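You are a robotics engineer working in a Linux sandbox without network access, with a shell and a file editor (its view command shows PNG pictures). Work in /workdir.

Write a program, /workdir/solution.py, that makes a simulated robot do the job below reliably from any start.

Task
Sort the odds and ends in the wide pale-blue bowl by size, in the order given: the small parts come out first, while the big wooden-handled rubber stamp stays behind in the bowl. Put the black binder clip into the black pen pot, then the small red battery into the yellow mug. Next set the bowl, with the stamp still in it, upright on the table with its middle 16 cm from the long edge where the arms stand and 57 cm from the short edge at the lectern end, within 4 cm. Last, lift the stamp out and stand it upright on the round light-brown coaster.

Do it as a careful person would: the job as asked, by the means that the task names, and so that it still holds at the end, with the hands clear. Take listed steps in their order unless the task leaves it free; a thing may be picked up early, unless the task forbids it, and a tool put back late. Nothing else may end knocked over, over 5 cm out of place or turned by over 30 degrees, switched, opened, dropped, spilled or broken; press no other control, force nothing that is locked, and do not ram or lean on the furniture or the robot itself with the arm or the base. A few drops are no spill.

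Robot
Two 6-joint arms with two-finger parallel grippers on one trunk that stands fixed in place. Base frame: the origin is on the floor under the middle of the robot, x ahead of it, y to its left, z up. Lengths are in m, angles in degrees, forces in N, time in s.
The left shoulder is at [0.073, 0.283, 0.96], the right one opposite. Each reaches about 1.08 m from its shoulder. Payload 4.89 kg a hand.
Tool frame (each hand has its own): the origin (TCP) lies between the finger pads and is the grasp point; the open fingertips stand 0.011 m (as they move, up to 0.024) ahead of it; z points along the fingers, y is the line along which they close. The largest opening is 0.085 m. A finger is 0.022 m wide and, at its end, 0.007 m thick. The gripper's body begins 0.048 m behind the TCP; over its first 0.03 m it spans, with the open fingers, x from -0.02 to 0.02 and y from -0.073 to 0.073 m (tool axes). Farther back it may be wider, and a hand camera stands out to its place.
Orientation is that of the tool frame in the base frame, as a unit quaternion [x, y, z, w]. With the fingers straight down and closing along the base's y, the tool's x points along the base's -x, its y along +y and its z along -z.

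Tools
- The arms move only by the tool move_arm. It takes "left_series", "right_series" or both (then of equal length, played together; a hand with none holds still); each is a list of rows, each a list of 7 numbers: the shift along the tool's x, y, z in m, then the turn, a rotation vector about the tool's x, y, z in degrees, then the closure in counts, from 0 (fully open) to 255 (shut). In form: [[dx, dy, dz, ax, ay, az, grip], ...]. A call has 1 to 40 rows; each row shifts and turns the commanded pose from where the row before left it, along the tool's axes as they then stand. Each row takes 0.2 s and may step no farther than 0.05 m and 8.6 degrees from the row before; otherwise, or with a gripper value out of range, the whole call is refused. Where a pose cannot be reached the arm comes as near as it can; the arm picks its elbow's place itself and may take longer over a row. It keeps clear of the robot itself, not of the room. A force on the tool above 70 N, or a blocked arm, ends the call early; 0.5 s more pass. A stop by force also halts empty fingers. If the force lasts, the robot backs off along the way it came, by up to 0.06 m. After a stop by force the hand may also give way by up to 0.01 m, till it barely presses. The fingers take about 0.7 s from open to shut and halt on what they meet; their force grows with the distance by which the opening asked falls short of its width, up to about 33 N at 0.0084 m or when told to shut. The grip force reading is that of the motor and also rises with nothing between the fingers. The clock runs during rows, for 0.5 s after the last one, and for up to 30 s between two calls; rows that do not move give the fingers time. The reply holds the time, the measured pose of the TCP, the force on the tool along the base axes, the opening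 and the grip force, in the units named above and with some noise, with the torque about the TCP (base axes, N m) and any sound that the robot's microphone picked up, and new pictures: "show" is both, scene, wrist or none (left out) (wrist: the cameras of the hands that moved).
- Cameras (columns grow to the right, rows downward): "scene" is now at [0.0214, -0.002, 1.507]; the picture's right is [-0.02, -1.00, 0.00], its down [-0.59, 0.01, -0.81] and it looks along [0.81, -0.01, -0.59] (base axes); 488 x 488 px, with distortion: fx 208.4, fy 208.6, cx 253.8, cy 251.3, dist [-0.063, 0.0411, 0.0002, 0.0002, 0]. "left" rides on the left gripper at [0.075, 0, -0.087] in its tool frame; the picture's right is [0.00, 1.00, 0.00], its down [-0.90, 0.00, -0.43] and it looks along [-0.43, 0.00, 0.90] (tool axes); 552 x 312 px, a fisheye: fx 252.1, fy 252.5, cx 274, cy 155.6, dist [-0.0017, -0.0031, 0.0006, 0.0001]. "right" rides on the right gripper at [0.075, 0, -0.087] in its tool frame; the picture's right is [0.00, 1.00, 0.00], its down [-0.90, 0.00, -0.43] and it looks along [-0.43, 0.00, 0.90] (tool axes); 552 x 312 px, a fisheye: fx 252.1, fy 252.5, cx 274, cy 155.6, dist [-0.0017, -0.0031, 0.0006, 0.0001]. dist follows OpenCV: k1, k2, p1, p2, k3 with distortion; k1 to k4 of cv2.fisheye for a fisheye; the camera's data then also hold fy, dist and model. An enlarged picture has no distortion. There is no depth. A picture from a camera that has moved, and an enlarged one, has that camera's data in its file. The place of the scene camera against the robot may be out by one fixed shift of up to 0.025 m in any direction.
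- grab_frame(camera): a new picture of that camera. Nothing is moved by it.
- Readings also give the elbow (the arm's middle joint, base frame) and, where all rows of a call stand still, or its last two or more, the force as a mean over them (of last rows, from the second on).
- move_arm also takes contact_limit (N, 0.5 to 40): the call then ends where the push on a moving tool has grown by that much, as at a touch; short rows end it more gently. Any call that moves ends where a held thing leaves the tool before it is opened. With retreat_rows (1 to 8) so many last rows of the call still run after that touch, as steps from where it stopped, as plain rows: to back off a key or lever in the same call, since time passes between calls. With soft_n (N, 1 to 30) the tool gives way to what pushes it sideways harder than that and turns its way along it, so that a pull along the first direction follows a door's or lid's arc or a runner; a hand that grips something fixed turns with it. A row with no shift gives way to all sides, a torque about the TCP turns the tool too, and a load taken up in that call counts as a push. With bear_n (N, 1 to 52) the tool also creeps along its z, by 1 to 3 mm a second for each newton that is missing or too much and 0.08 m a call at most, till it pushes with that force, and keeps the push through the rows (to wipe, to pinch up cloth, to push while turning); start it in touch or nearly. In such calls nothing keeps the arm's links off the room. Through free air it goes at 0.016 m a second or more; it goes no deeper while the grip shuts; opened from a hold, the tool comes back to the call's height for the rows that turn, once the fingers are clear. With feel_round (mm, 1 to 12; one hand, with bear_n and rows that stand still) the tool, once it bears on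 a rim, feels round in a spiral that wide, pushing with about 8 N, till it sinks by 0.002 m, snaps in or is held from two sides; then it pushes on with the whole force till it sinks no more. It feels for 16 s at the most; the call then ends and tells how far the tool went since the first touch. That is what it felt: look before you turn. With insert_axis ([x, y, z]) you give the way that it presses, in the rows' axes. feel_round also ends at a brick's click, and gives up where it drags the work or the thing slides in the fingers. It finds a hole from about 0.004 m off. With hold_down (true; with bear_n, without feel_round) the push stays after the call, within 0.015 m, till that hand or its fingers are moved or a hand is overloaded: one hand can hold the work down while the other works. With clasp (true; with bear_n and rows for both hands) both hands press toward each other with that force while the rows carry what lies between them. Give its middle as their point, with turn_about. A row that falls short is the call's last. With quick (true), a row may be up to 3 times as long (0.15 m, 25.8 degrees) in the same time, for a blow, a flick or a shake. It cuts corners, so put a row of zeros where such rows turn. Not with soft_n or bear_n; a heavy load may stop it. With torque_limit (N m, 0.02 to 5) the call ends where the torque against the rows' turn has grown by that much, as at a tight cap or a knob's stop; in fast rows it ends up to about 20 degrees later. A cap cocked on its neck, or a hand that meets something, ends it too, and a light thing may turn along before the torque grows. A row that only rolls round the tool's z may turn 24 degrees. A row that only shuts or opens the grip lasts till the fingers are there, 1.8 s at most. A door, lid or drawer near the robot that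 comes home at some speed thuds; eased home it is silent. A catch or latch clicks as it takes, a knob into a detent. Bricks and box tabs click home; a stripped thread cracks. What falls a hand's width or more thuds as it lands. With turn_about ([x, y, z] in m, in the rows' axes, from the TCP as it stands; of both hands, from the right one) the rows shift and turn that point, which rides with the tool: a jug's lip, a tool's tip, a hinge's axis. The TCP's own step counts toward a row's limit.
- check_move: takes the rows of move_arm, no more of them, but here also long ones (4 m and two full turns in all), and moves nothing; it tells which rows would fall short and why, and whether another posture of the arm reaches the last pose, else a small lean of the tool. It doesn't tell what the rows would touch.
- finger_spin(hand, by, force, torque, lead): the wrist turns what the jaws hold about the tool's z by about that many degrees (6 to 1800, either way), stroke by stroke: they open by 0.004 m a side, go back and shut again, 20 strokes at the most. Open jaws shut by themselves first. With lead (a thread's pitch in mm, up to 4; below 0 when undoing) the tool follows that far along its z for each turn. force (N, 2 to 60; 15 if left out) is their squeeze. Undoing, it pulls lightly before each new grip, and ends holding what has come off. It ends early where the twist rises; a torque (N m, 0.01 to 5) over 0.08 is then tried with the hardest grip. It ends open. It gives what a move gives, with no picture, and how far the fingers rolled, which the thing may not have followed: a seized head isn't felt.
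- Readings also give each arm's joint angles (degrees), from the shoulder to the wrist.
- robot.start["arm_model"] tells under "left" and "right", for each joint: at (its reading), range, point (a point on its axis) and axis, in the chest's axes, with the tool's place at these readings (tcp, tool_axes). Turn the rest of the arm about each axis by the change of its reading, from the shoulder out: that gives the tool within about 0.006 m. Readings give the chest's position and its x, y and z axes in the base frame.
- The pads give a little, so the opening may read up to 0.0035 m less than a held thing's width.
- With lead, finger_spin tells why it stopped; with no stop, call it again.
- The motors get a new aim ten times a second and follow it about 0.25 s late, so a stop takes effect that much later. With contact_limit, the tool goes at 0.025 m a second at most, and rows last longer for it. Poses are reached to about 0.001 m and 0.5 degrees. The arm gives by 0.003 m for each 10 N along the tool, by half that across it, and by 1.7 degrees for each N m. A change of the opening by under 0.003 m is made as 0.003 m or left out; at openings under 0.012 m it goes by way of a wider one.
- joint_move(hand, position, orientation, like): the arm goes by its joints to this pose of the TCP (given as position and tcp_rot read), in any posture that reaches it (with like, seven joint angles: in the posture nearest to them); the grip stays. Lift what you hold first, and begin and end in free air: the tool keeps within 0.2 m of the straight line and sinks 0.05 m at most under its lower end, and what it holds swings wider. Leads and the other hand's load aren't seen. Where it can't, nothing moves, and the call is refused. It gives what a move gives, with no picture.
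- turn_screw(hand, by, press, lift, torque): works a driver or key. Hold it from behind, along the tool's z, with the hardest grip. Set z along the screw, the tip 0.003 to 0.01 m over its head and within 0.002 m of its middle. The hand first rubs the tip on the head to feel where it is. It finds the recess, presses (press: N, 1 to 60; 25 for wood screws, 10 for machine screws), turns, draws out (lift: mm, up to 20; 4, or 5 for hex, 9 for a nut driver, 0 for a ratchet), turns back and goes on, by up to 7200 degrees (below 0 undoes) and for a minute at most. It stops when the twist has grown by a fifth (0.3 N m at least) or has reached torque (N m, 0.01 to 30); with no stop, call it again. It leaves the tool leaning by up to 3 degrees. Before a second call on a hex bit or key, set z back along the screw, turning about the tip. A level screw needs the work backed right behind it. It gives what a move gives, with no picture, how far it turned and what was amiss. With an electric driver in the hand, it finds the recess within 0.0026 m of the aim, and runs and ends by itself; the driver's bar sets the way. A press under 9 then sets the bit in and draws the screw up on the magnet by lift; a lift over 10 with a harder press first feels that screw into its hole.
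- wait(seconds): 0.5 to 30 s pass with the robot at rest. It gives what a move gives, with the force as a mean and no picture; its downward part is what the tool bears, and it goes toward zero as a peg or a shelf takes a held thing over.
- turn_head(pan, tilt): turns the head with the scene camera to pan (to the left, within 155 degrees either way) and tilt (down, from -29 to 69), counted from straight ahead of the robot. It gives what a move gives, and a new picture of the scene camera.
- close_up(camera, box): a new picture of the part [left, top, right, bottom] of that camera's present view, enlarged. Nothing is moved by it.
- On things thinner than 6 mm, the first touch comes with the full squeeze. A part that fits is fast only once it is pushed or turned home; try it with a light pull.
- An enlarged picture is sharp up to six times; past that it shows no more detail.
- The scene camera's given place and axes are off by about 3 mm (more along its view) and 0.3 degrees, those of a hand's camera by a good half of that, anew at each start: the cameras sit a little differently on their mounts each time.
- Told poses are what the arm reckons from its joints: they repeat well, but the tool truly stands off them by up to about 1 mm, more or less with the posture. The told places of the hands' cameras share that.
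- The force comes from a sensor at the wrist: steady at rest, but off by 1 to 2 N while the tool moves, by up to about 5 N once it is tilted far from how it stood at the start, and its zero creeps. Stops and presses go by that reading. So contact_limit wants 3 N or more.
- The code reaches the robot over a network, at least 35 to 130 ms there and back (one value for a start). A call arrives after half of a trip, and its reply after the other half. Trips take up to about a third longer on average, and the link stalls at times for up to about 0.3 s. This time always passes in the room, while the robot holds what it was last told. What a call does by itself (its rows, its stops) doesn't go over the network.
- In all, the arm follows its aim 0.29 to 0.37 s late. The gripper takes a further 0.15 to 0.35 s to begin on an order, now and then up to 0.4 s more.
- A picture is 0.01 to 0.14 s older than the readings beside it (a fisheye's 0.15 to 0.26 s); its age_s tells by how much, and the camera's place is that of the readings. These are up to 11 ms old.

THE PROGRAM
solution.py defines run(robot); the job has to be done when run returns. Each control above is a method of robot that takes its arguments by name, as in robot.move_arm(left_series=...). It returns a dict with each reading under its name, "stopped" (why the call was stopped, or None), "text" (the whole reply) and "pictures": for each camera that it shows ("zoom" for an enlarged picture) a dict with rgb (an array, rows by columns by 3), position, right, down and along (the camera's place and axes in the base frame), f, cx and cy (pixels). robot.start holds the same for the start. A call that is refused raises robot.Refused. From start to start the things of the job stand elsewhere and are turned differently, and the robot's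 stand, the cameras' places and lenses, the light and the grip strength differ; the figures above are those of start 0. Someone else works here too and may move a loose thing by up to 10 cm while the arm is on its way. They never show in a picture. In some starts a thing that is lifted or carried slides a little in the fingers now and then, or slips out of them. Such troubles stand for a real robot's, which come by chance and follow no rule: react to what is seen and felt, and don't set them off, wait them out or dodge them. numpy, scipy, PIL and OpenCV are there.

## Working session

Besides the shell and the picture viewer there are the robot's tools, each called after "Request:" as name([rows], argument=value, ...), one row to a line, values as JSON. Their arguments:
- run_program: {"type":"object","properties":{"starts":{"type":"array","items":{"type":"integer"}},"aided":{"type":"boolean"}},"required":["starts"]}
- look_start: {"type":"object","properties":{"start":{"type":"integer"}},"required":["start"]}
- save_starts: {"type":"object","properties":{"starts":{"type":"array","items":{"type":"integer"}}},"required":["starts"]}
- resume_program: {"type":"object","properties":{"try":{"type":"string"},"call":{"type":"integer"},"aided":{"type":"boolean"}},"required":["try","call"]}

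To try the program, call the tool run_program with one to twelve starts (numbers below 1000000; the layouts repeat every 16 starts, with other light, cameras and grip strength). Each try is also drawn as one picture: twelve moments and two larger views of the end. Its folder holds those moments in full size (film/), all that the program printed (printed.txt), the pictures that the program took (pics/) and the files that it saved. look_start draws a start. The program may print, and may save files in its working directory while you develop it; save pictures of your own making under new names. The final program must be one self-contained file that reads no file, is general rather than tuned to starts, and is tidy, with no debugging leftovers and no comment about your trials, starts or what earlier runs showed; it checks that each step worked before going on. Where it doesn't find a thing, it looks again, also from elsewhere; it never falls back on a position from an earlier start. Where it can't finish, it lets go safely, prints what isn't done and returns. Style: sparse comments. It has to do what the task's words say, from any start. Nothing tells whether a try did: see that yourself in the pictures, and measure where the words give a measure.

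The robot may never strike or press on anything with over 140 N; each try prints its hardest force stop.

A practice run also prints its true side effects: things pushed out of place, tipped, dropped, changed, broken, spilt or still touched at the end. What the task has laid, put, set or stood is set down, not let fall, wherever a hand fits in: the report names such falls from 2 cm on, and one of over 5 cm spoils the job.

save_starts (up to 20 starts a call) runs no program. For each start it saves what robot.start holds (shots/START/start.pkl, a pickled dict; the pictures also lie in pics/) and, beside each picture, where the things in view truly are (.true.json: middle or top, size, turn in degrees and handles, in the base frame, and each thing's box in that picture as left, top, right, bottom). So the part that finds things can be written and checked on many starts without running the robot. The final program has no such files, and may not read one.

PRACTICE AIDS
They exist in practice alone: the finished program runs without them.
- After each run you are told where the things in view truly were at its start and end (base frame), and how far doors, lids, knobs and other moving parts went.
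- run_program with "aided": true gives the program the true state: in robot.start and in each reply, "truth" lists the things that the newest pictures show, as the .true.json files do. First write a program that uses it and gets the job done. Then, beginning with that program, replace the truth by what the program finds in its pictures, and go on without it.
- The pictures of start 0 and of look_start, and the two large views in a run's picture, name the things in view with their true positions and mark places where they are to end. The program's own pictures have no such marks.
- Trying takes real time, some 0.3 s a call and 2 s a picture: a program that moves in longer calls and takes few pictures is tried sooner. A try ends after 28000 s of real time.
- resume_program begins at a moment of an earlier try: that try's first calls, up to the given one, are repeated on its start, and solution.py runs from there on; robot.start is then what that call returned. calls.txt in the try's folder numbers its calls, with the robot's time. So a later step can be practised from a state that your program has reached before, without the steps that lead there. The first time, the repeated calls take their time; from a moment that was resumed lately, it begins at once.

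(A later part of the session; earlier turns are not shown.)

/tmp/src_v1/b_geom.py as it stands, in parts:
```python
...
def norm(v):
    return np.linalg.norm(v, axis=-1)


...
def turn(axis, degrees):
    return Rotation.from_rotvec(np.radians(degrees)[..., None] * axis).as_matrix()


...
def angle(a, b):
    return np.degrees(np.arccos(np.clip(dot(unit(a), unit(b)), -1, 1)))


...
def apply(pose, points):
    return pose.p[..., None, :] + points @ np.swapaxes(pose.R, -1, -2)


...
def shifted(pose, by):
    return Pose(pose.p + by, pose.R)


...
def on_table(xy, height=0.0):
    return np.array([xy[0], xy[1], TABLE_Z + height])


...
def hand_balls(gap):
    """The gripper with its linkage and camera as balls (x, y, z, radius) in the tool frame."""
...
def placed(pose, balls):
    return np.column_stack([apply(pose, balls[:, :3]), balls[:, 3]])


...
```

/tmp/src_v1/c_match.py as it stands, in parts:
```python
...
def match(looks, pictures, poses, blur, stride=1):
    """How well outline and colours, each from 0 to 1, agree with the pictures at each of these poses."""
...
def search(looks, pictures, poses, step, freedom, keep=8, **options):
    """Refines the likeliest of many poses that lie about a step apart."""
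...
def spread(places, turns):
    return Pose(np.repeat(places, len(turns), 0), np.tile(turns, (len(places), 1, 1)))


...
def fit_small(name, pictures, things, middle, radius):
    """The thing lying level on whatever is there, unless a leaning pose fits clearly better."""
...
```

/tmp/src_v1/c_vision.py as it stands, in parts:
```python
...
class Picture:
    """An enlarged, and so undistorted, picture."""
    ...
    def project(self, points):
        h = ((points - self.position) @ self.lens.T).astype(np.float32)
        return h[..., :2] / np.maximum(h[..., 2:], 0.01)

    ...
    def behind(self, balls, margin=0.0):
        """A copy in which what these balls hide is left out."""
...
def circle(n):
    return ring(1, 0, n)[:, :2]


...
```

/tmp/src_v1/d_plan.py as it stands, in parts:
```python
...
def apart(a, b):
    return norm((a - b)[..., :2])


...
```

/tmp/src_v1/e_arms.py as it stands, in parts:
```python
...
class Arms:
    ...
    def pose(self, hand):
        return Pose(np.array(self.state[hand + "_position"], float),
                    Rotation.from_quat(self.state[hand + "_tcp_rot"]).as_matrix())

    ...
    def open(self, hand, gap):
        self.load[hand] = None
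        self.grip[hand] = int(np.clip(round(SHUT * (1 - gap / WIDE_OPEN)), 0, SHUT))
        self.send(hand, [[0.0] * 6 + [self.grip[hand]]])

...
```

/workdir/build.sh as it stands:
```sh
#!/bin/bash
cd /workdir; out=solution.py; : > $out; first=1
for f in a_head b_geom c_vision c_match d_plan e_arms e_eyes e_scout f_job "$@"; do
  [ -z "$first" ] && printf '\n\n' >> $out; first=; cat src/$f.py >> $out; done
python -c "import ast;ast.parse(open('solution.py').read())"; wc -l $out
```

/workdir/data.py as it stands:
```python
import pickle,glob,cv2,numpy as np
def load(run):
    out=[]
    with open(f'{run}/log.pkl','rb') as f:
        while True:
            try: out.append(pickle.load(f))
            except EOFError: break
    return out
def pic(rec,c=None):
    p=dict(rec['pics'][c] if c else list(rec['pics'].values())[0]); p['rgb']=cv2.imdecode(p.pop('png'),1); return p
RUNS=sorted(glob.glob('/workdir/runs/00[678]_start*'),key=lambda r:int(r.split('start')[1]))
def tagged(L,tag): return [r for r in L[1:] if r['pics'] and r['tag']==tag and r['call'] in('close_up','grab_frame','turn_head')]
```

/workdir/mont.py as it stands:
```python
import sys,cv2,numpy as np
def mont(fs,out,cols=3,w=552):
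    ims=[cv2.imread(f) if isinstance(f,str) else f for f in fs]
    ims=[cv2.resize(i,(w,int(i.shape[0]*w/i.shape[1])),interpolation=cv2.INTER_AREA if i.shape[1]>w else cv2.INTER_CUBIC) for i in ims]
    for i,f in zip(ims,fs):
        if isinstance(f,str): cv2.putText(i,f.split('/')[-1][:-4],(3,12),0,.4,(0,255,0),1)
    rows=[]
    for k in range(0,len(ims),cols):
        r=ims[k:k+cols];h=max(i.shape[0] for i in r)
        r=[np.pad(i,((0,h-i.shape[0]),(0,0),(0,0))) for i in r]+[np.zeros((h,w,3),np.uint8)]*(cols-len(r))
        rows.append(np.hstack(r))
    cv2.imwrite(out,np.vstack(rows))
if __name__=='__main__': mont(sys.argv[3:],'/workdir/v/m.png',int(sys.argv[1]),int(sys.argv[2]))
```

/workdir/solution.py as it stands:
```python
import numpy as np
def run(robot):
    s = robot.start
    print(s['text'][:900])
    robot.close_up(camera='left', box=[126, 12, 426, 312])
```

View /workdir/v/m113.png

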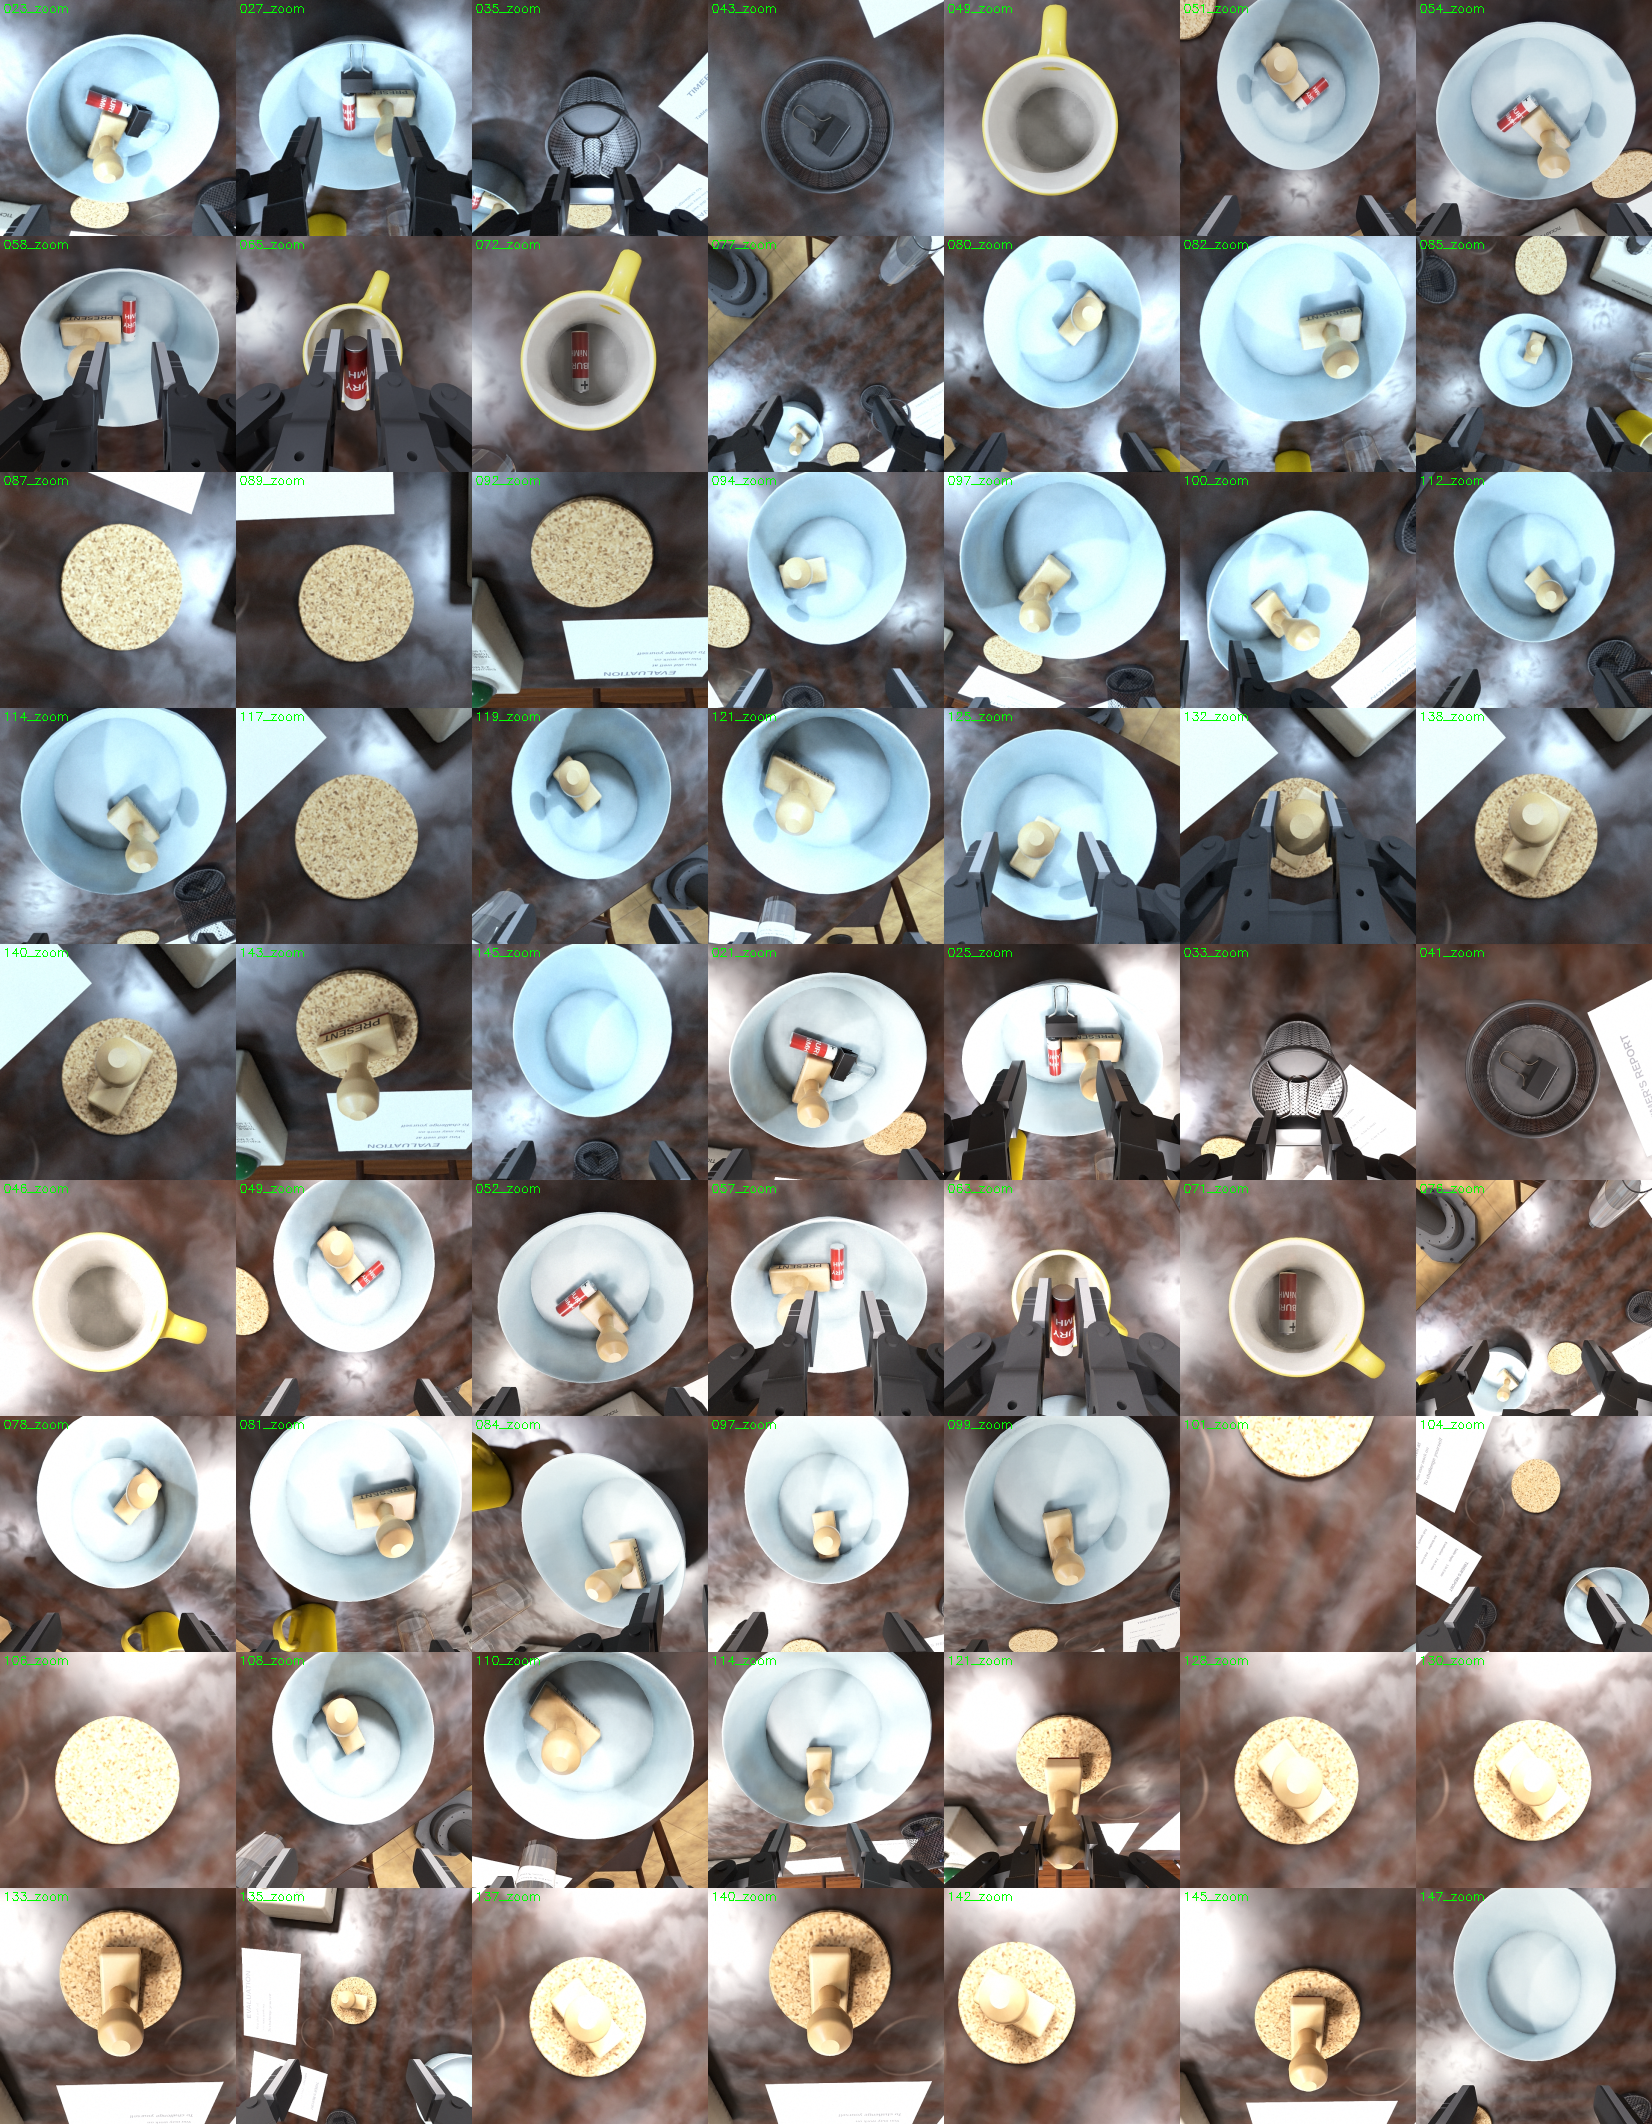

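```bash
cd /workdir; ./build.sh; cat runs/027_start113/pics/080_zoom.json; cat > t40.py <<'E'
import json,sys,cv2,numpy as np
from solution import *
def P(run,n):
    d=json.load(open(f'runs/{run}/pics/{n:03d}_zoom.json')); d['rgb']=cv2.imread(f'runs/{run}/pics/{n:03d}_zoom.png')[...,::-1]; return Picture(d)
cases=[('027_start113',(80,82),'bowl',(0.85,0.0)),('027_start113',(94,97),'bowl',(0.85,0.0)),('027_start121',(130,133),'coaster',(0.977,0.082)),('027_start121',(137,140),'coaster',(0.977,0.082)),('027_start121',(142,145),'coaster',(0.977,0.082))]
ims=[]
for run,ns,v,xy in cases:
    ps=[P(run,n) for n in ns]; th={v:Pose(on_table(xy),UPRIGHT)}
    f=fit_small('stamp',ps,th,on_table(xy),0.06)
    print(run,ns,np.round(f.pose.p,3),round(angle(f.pose.R[:,2],Z)),round(f.outline,2),round(f.colour,2))
    for p in ps:
        ims+= [p.rgb[...,::-1].astype(np.uint8), np.dstack([p.colours['wood']*255]*3).astype(np.uint8)]
from mont import mont
mont(ims,'v/m.png',4,380)
E
PYTHONPATH=.:$PYTHONPATH python t40.py
```

```text
1679 solution.py
{"position": [0.8483, -0.0006, 1.0098], "right": [0.646, -0.7633, -0.0025], "down": [-0.6995, -0.5932, 0.3984], "along": [-0.3056, -0.2556, -0.9172], "f": 384.8, "cx": 274.6, "cy": 401.6, "age_s": 0.229}027_start113 (80, 82) [ 0.88  -0.007  0.754] 0 0.44 0.65
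027_start113 (94, 97) [ 0.877 -0.005  0.754] 0 0.42 0.83
027_start121 (130, 133) [0.976 0.08  0.756] 0 0.29 0.64
027_start121 (137, 140) [0.976 0.08  0.756] 0 0.26 0.64
027_start121 (142, 145) [0.976 0.08  0.756] 0 0.31 0.74
```

View /workdir/v/m.png

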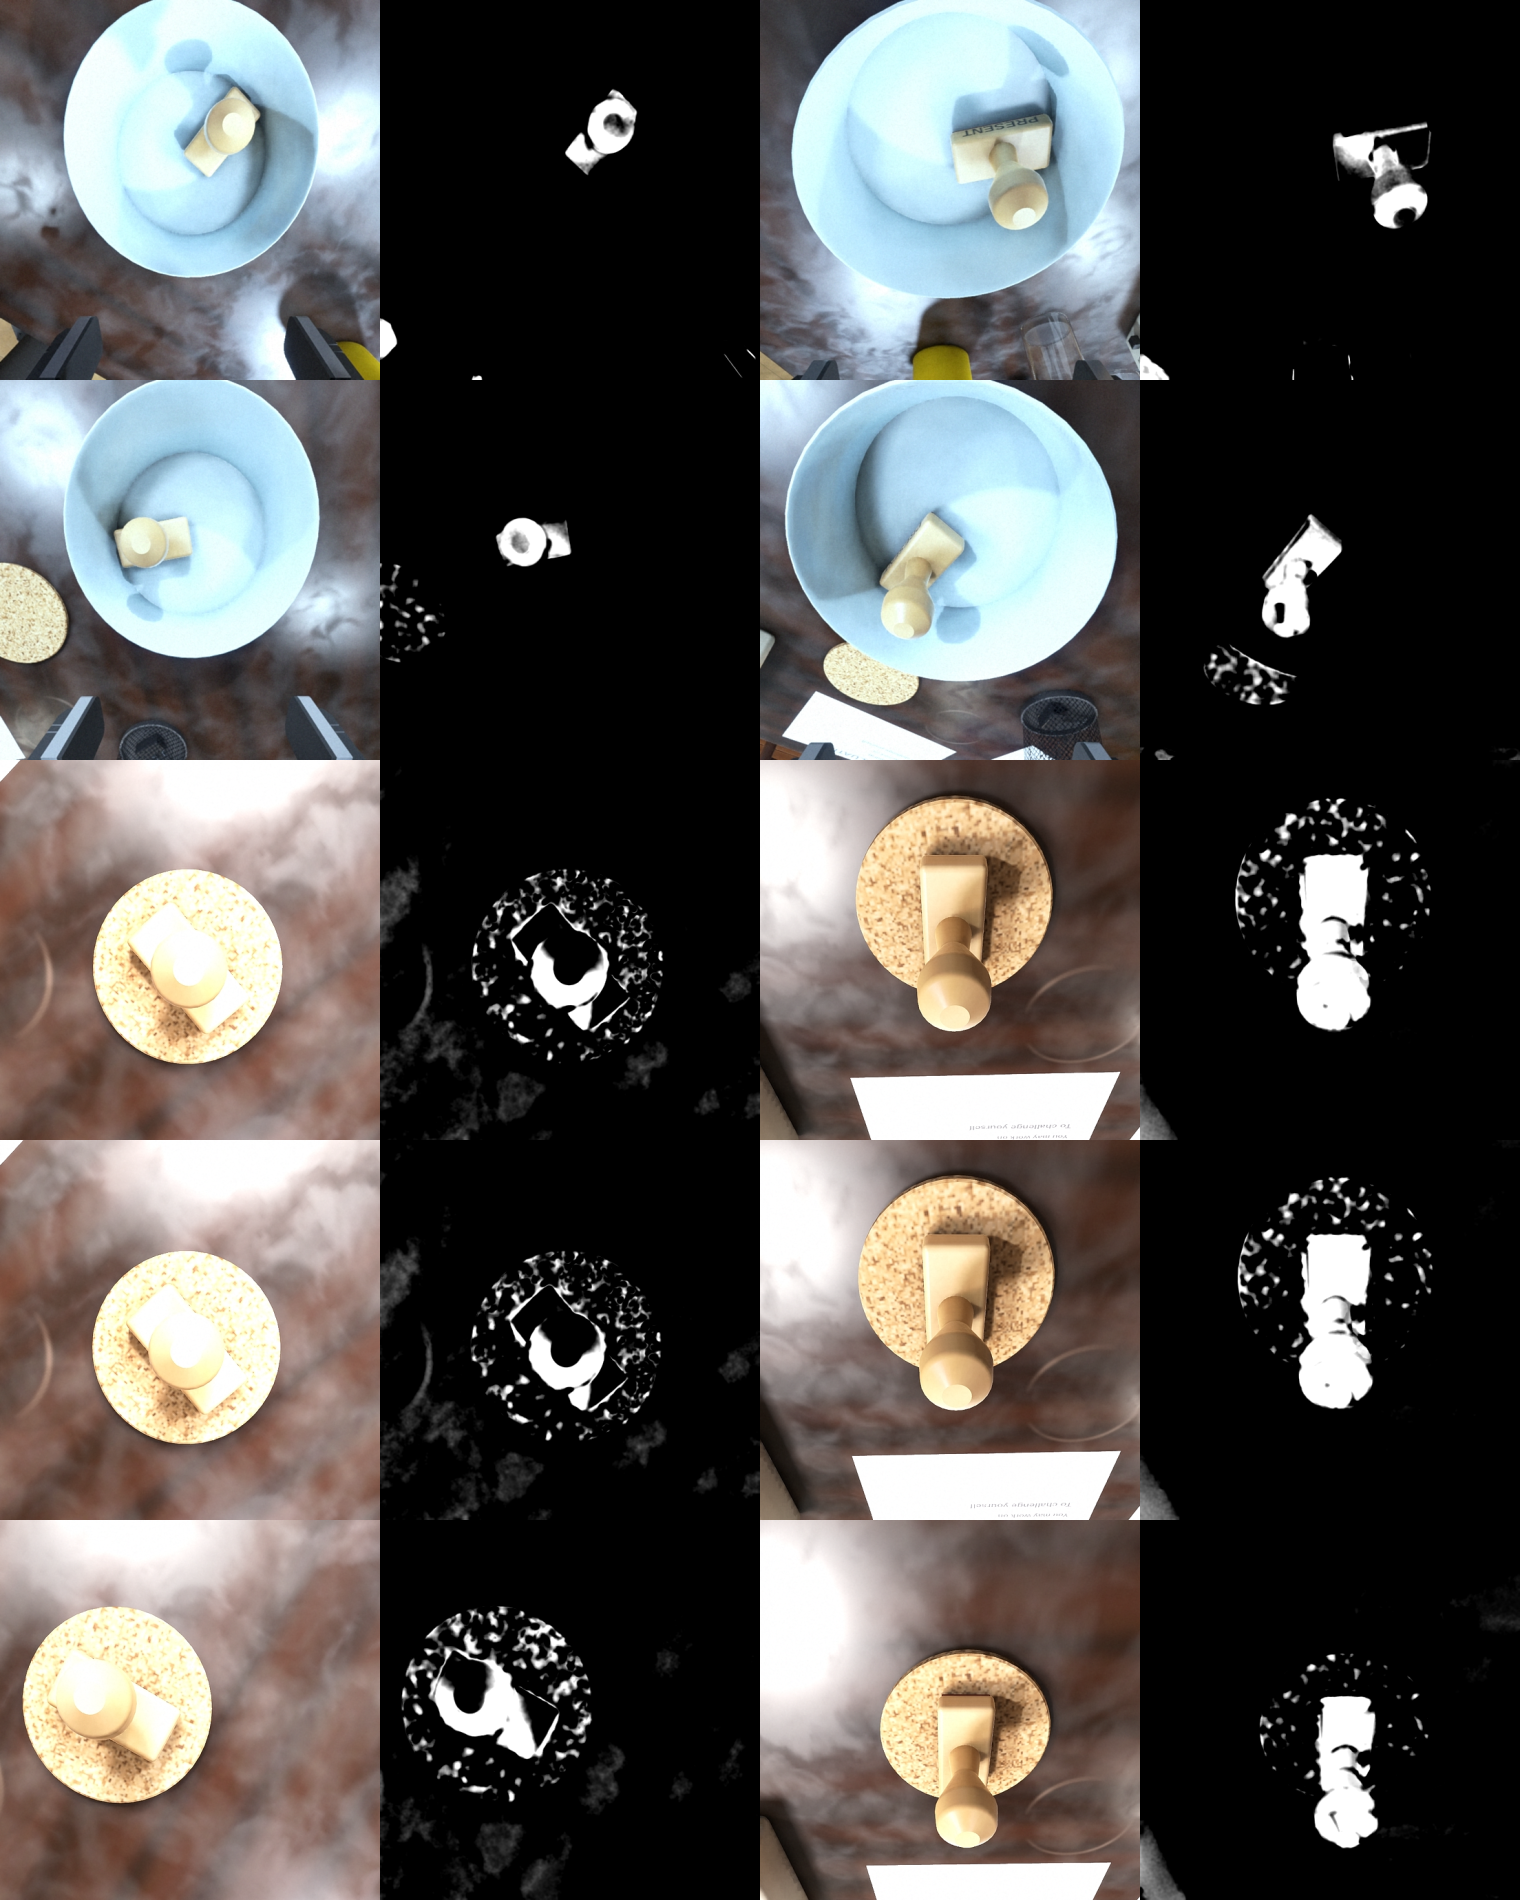

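```bash
cd /workdir; cat > t41.py <<'E'
import glob,re,numpy as np
rows=[]
for f in sorted(glob.glob('runs/0[12][0-9]_start*/out.txt')):
    n=int(f.split('/')[1][:3])
    if n<16: continue
    last=None
    for l in open(f):
        m=re.match(r'\s*[\d.]+ #\d+ (\w+)',l)
        if m: last=m.group(1)
        m=re.match(r'\s+(\d+) stamp (ok |NO ) ([-\d.]+) ([-\d.]+) (\[.*?\]) tilt (\d+) err (\[.*\])',l)
        if m:
            e=np.linalg.norm(eval(m.group(7)))
            rows.append((f.split('/')[1],int(m.group(1)),m.group(2),float(m.group(3)),float(m.group(4)),int(m.group(6)),round(e),last))
good=[r for r in rows if r[6]<15]; bad=[r for r in rows if r[6]>=15]
print(len(good),len(bad))
print('good, lowest colour'); [print(r) for r in sorted(good,key=lambda r:r[4])[:14]]
print('good, lowest outline'); [print(r) for r in sorted(good,key=lambda r:r[3])[:8]]
print('bad'); [print(r) for r in sorted(bad,key=lambda r:-r[3]-r[4])[:45]]
E
python t41.py
```

```text
653 13
good, lowest colour
('025_start38', 163, 'ok ', 0.65, 0.53, 90, 1, 'back_off')
('025_start37', 184, 'ok ', 0.6, 0.57, 90, 1, 'back_off')
('016_start10', 175, 'NO ', 0.39, 0.58, 0, 3, 'look_at')
('016_start10', 175, 'ok ', 0.39, 0.58, 0, 3, 'look_at')
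('016_start10', 137, 'ok ', 0.64, 0.59, 90, 2, 'back_off')
('025_start38', 170, 'ok ', 0.52, 0.61, 88, 2, 'unmoved')
('025_start44', 120, 'ok ', 0.49, 0.64, 90, 3, 'back_off')
('016_start10', 122, 'ok ', 0.59, 0.65, 90, 2, 'back_off')
('016_start10', 179, 'NO ', 0.33, 0.65, 0, 3, 'look_at')
('016_start10', 179, 'ok ', 0.33, 0.65, 0, 3, 'look_at')
('025_start37', 169, 'ok ', 0.56, 0.65, 90, 1, 'back_off')
('025_start38', 180, 'ok ', 0.62, 0.65, 90, 1, 'back_off')
('025_start40', 129, 'ok ', 0.47, 0.65, 0, 3, 'unmoved')
('025_start41', 190, 'ok ', 0.48, 0.65, 105, 3, 'back_off')
good, lowest outline
('024_start3', 127, 'NO ', 0.08, 0.81, 0, 14, 'unmoved')
('025_start34', 153, 'NO ', 0.19, 0.89, 105, 5, 'look_at')
('016_start10', 171, 'ok ', 0.2, 0.79, 0, 10, 'back_off')
('025_start44', 124, 'NO ', 0.2, 0.88, 90, 5, 'look_at')
('016_start12', 146, 'ok ', 0.26, 0.87, 0, 1, 'unmoved')
('016_start9', 183, 'ok ', 0.27, 0.95, 0, 1, 'look_at')
('024_start3', 157, 'ok ', 0.27, 0.98, 0, 2, 'look_at')
('028_start112', 101, 'ok ', 0.27, 0.94, 0, 2, 'look_at')
bad
('024_start8', 168, 'NO ', 0.08, 0.88, 90, 24, 'look_at')
('016_start10', 175, 'ok ', 0.3, 0.63, 105, 16, 'look_at')
('024_start8', 145, 'NO ', 0.03, 0.83, 0, 15, 'unmoved')
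('024_start8', 115, 'NO ', 0.2, 0.39, 19, 175, 'look_at')
('025_start37', 146, 'NO ', 0.08, 0.48, 0, 317, 'back_off')
('025_start37', 146, 'NO ', 0.12, 0.35, 90, 339, 'back_off')
('025_start37', 146, 'NO ', 0.23, 0.22, 90, 309, 'back_off')
('025_start37', 152, 'NO ', 0.1, 0.21, 0, 336, 'look_at')
('024_start8', 115, 'NO ', 0.14, 0.16, 105, 160, 'look_at')
('025_start41', 171, 'NO ', 0.08, 0.19, 90, 114, 'look_at')
('024_start10', 103, 'NO ', 0.07, 0.16, 90, 131, 'look_at')
('024_start10', 133, 'NO ', 0.22, 0.0, 0, 29, 'unmoved')
('025_start32', 138, 'NO ', 0.09, 0.0, 90, 159, 'find_round')
```

```bash
cd /workdir; cat > t42.py <<'E'
import glob,sys,numpy as np
from multiprocessing import Pool
import data
from solution import *
def sag_fit(picture, believed):
    poses = spread(believed.p + np.arange(0.003, -0.04, -0.003)[:, None] * Z, believed.R[None])
    return search(LOOKS["stamp"], [picture], poses, 0.004, FLOATS, 4)
def job(run):
    out=[]
    try: L=data.load(run)
    except Exception: return out
    state=None; done=False
    for i,r in enumerate(L):
        if r['call']=='move_arm': state=r['reply']
        if r['call']!='close_up' or 'stamp' not in r['truth']: continue
        t=r['truth']['stamp']
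        if r['tag']=='find_round coaster' and not done and apart(np.array(t['centre']),np.array(r['truth']['coaster']['centre']))>0.15 and t['centre'][2]<0.8:
            done=True
            p=Picture(data.pic(r)); at=on_table(r['truth']['coaster']['centre'])
            f=fit_small('stamp',[p],{'coaster':Pose(at,UPRIGHT)},at,0.055)
            out.append(('empty',run[5:],r['n'],round(f.outline,2),round(f.colour,2)))
        if r['tag']=='unmoved' and t['centre'][2]>0.805 and (t.get('tilt') or 0)<5:
            hand=r['kw']['camera']; pose=Pose(np.array(state[hand+'_position']),Rotation.from_quat(state[hand+'_tcp_rot']).as_matrix())
            if norm(pose.p-t['centre'])>0.07: continue
            p=Picture(data.pic(r)).behind(placed(pose,hand_balls(state[hand+'_finger_gap'])),0.002)
            if r['error'][hand] is not None: p.position+=pose.R@r['error'][hand]
            true=Pose(np.array(t['centre'])-0.0385*Z,turn(Z,float(t['yaw'])))
            res=[]
            for s in (0,0.012,0.026):
                f=sag_fit(p,shifted(true,s*Z+np.array([0.001,-0.001,0])))
                res+=[np.round((f.pose.p-true.p)*1e3).tolist(),round(f.outline,2),round(f.colour,2)]
            out.append(('held',run[5:],r['n'],'view %.0f'%angle(true.p+0.04*Z-p.position,-Z),*res))
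    return out
if __name__=='__main__':
    with Pool(6) as pool: R=[x for o in pool.map(job,sorted(glob.glob('runs/02[3458]_start*'))) for x in o]
    for r in sorted([r for r in R if r[0]=='empty'],key=lambda r:-r[4])[:8]: print(*r)
    for r in R:
        if r[0]=='held': print(*r)
E
nproc; PYTHONPATH=.:$PYTHONPATH OMP_NUM_THREADS=1 python t42.py
```

```text
2
```

```bash
cd /workdir; python - <<'E'
import data
L=data.load('runs/028_start118')
print(L[0]['truth'].keys()); print(L[-1]['truth'].get('stamp'))
for r in L[-25:]: print(r['n'],r['call'],r['tag'],r['truth'].get('stamp',{}).get('centre'))
E
```

```text
dict_keys(['clip', 'pot', 'battery', 'mug', 'bowl', 'table', 'stamp', 'coaster', 'glass'])
{'name': 'rubber stamp', 'centre': [1.02, 0.106, 0.794], 'size': [0.062, 0.03, 0.077], 'yaw': 20.0, 'tilt': 0, 'foot_top_z': [0.756, 0.833], 'handles': [[1.02, 0.106, 0.817]]}
82 close_up look_into_bowl left [0.774, 0.256, 0.792]
83 move_arm take stamp [0.774, 0.256, 0.792]
84 move_arm take stamp [0.774, 0.256, 0.792]
85 close_up unmoved left [0.774, 0.256, 0.792]
86 move_arm take stamp [0.774, 0.256, 0.792]
87 move_arm take stamp [0.775, 0.257, 0.793]
88 move_arm take stamp [0.774, 0.256, 0.87]
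89 move_arm deliver stamp [0.87, 0.191, 0.817]
90 move_arm deliver stamp [1.02, 0.106, 0.813]
91 close_up unmoved left [1.02, 0.106, 0.813]
92 move_arm set_down  [1.02, 0.106, 0.795]
93 move_arm set_down  [1.019, 0.106, 0.795]
94 move_arm set_down  [1.02, 0.106, 0.794]
95 move_arm back_off  [1.02, 0.106, 0.794]
96 move_arm back_off  [1.02, 0.106, 0.794]
97 move_arm find_round left coaster [1.02, 0.106, 0.794]
98 close_up find_round left coaster [1.02, 0.106, 0.794]
99 move_arm look_at left stamp [1.02, 0.106, 0.794]
100 close_up look_at left stamp [1.02, 0.106, 0.794]
101 move_arm look_at left stamp [1.02, 0.106, 0.794]
102 close_up look_at left stamp [1.02, 0.106, 0.794]
103 move_arm find_round left bowl [1.02, 0.106, 0.794]
104 close_up find_round left bowl [1.02, 0.106, 0.794]
105 move_arm  [1.02, 0.106, 0.794]
106 move_arm  [1.02, 0.106, 0.794]
```

```bash
cd /workdir; sed -i "s/r\['tag'\]=='find_round coaster'/r['tag'].startswith('find_round') and r['tag'].endswith('coaster')/; s/r\['tag'\]=='unmoved'/r['tag'].startswith('unmoved')/; s/Pool(6)/Pool(2)/" t42.py; time PYTHONPATH=.:$PYTHONPATH OMP_NUM_THREADS=1 python t42.py
```

```text
empty 023_start36 78 0.23 0.59
empty 025_start40 122 0.54 0.54
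empty 023_start40 81 0.5 0.53
empty 028_start122 79 0.09 0.51
empty 023_start41 77 0.06 0.43
empty 025_start41 152 0.09 0.37
empty 023_start42 92 0.1 0.34
empty 025_start37 130 0.14 0.32
held 023_start34 96 view 57 [2.0, -0.0, 1.0] 0.43 0.82 [2.0, -0.0, 1.0] 0.43 0.82 [2.0, -0.0, 1.0] 0.43 0.82
held 023_start35 92 view 49 [-1.0, -1.0, 1.0] 0.44 0.72 [-1.0, -1.0, 1.0] 0.44 0.72 [-1.0, -1.0, 1.0] 0.44 0.72
held 023_start36 91 view 62 [3.0, -1.0, -1.0] 0.51 0.58 [3.0, -1.0, -1.0] 0.51 0.58 [3.0, -1.0, -1.0] 0.51 0.58
held 023_start37 107 view 56 [2.0, 0.0, -0.0] 0.28 0.7 [-1.0, 1.0, 1.0] 0.39 0.69 [-1.0, 1.0, 1.0] 0.39 0.69
held 023_start38 92 view 65 [0.0, 1.0, 1.0] 0.4 0.65 [3.0, 0.0, -2.0] 0.4 0.7 [3.0, 0.0, -2.0] 0.39 0.7
held 023_start39 92 view 56 [1.0, -2.0, 2.0] 0.35 0.75 [1.0, -2.0, 2.0] 0.35 0.75 [1.0, -2.0, 2.0] 0.35 0.75
held 023_start40 94 view 63 [-1.0, -1.0, 1.0] 0.44 0.54 [-1.0, -1.0, 1.0] 0.44 0.54 [-1.0, -1.0, 1.0] 0.44 0.54
held 023_start41 90 view 57 [-1.0, -1.0, -1.0] 0.34 0.81 [-1.0, -1.0, -0.0] 0.34 0.8 [-1.0, -1.0, -0.0] 0.34 0.81
held 023_start42 105 view 57 [-3.0, 1.0, 1.0] 0.41 0.64 [-3.0, 1.0, 1.0] 0.41 0.64 [-2.0, -0.0, 1.0] 0.39 0.65
held 023_start43 90 view 55 [16.0, -1.0, -22.0] 0.3 0.87 [2.0, -1.0, -0.0] 0.37 0.76 [2.0, -1.0, -0.0] 0.37 0.76
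held 023_start44 95 view 58 [-3.0, 3.0, 1.0] 0.38 0.5 [-3.0, 3.0, 1.0] 0.38 0.5 [-0.0, 2.0, -1.0] 0.38 0.51
held 023_start45 92 view 58 [-1.0, -1.0, 1.0] 0.43 0.68 [-1.0, -1.0, 1.0] 0.43 0.68 [-1.0, -1.0, 1.0] 0.43 0.68
held 024_start0 142 view 8 [1.0, -1.0, 4.0] 0.38 0.92 [1.0, -1.0, 4.0] 0.38 0.92 [1.0, -1.0, 4.0] 0.39 0.92
held 024_start0 164 view 1 [1.0, -1.0, 3.0] 0.33 0.95 [2.0, -1.0, 5.0] 0.35 0.95 [1.0, -0.0, -2.0] 0.28 0.95
held 024_start10 147 view 0 [2.0, 0.0, 4.0] 0.31 0.99 [2.0, 0.0, 4.0] 0.31 0.99 [2.0, 0.0, 5.0] 0.31 0.99
held 024_start10 153 view 1 [3.0, 0.0, -0.0] 0.28 1.0 [3.0, 0.0, -0.0] 0.27 1.0 [3.0, 0.0, -1.0] 0.28 1.0
held 024_start13 140 view 47 [1.0, 1.0, 1.0] 0.39 0.72 [1.0, 1.0, 1.0] 0.39 0.72 [2.0, 1.0, 1.0] 0.36 0.71
held 024_start13 146 view 46 [2.0, 1.0, 0.0] 0.38 0.8 [2.0, 1.0, 0.0] 0.38 0.8 [2.0, 1.0, 0.0] 0.38 0.8
held 024_start3 141 view 48 [1.0, 2.0, 1.0] 0.42 0.67 [1.0, 2.0, 1.0] 0.41 0.67 [1.0, 2.0, 1.0] 0.41 0.67
held 024_start3 147 view 49 [2.0, 2.0, 0.0] 0.38 0.72 [2.0, 2.0, 0.0] 0.38 0.72 [2.0, 2.0, 0.0] 0.38 0.72
held 024_start5 167 view 46 [1.0, 0.0, -1.0] 0.34 0.72 [1.0, 0.0, -0.0] 0.34 0.72 [1.0, 0.0, -0.0] 0.34 0.72
held 024_start5 173 view 45 [2.0, -3.0, -2.0] 0.33 0.87 [1.0, -2.0, -3.0] 0.38 0.85 [1.0, -2.0, -4.0] 0.38 0.85
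held 024_start8 180 view 64 [1.0, 2.0, 1.0] 0.37 0.62 [1.0, 2.0, 2.0] 0.37 0.62 [1.0, 2.0, 2.0] 0.37 0.62
held 025_start15 148 view 47 [0.0, -2.0, 2.0] 0.38 0.76 [0.0, -2.0, 2.0] 0.38 0.76 [0.0, -2.0, 2.0] 0.38 0.76
held 025_start32 186 view 72 [-1.0, 1.0, 2.0] 0.45 0.45 [-1.0, 1.0, 2.0] 0.44 0.46 [-1.0, 1.0, 2.0] 0.45 0.45
held 025_start34 195 view 56 [1.0, -0.0, 0.0] 0.4 0.66 [-2.0, 2.0, 1.0] 0.44 0.63 [2.0, -1.0, -0.0] 0.4 0.66
held 025_start37 213 view 56 [-2.0, -1.0, 1.0] 0.32 0.77 [-2.0, -1.0, 1.0] 0.32 0.77 [-2.0, -1.0, 1.0] 0.32 0.77
held 025_start38 209 view 64 [1.0, 2.0, 2.0] 0.41 0.74 [1.0, 2.0, 2.0] 0.41 0.74 [0.0, 2.0, 2.0] 0.41 0.74
held 025_start40 181 view 63 [0.0, -1.0, 1.0] 0.44 0.54 [0.0, -1.0, 1.0] 0.44 0.54 [0.0, -1.0, 1.0] 0.44 0.54
held 025_start41 219 view 57 [-0.0, -2.0, -1.0] 0.36 0.61 [-0.0, -2.0, -1.0] 0.36 0.61 [-0.0, -2.0, -1.0] 0.36 0.61
held 025_start44 166 view 58 [-1.0, 1.0, 0.0] 0.43 0.54 [-1.0, 1.0, 0.0] 0.43 0.54 [-1.0, 1.0, 0.0] 0.43 0.54
held 028_start112 91 view 1 [-0.0, 1.0, 1.0] 0.3 0.97 [-0.0, 1.0, 1.0] 0.3 0.97 [-0.0, 1.0, 1.0] 0.31 0.96
held 028_start113 92 view 0 [-1.0, -1.0, -0.0] 0.33 0.88 [-1.0, -1.0, -0.0] 0.33 0.88 [-1.0, -1.0, -1.0] 0.32 0.88
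held 028_start118 91 view 61 [-1.0, 0.0, -0.0] 0.48 0.73 [-1.0, 0.0, -0.0] 0.48 0.73 [-1.0, 0.0, -0.0] 0.48 0.73
held 028_start122 92 view 57 [-1.0, -1.0, 0.0] 0.42 0.72 [-1.0, -1.0, 0.0] 0.42 0.72 [-0.0, -1.0, 0.0] 0.42 0.72
real	0m24.544s
user	0m45.353s
sys	0m1.153s
```

```bash
cd /workdir; cat > t43.py <<'E'
import numpy as np,data,cv2
from solution import *
from mont import mont
ims=[]
for run,n in (('023_start36',78),('025_start40',122),('023_start40',81),('028_start122',79)):
    r=[r for r in data.load('runs/'+run) if r['n']==n][0]
    p=Picture(data.pic(r)); at=on_table(r['truth']['coaster']['centre'])
    f=fit_small('stamp',[p],{'coaster':Pose(at,UPRIGHT)},at,0.055)
    print(run,np.round(f.pose.p-at,3),round(angle(f.pose.R[:,2],Z)),f.outline,f.colour)
    im=p.rgb[...,::-1].astype(np.uint8).copy()
    for u,v in p.project(apply(f.pose,LOOKS['stamp'].lines.at)): cv2.circle(im,(int(u),int(v)),1,(255,0,0),-1)
    ims+=[im,np.dstack([p.colours['wood']*255]*3).astype(np.uint8)]
mont(ims,'v/m.png',4,380)
E
PYTHONPATH=.:$PYTHONPATH python t43.py
```

```text
023_start36 [-0.007 -0.069  0.015] 90 0.23130410488270278 0.589053615989625
025_start40 [ 0.024 -0.066  0.017] 15 0.5356788883804746 0.5439507191401002
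023_start40 [ 0.025 -0.068  0.007] 15 0.49962845200873524 0.5262011030213439
028_start122 [ 0.016 -0.008  0.006] 0 0.09103361471465657 0.5061798642329937
```

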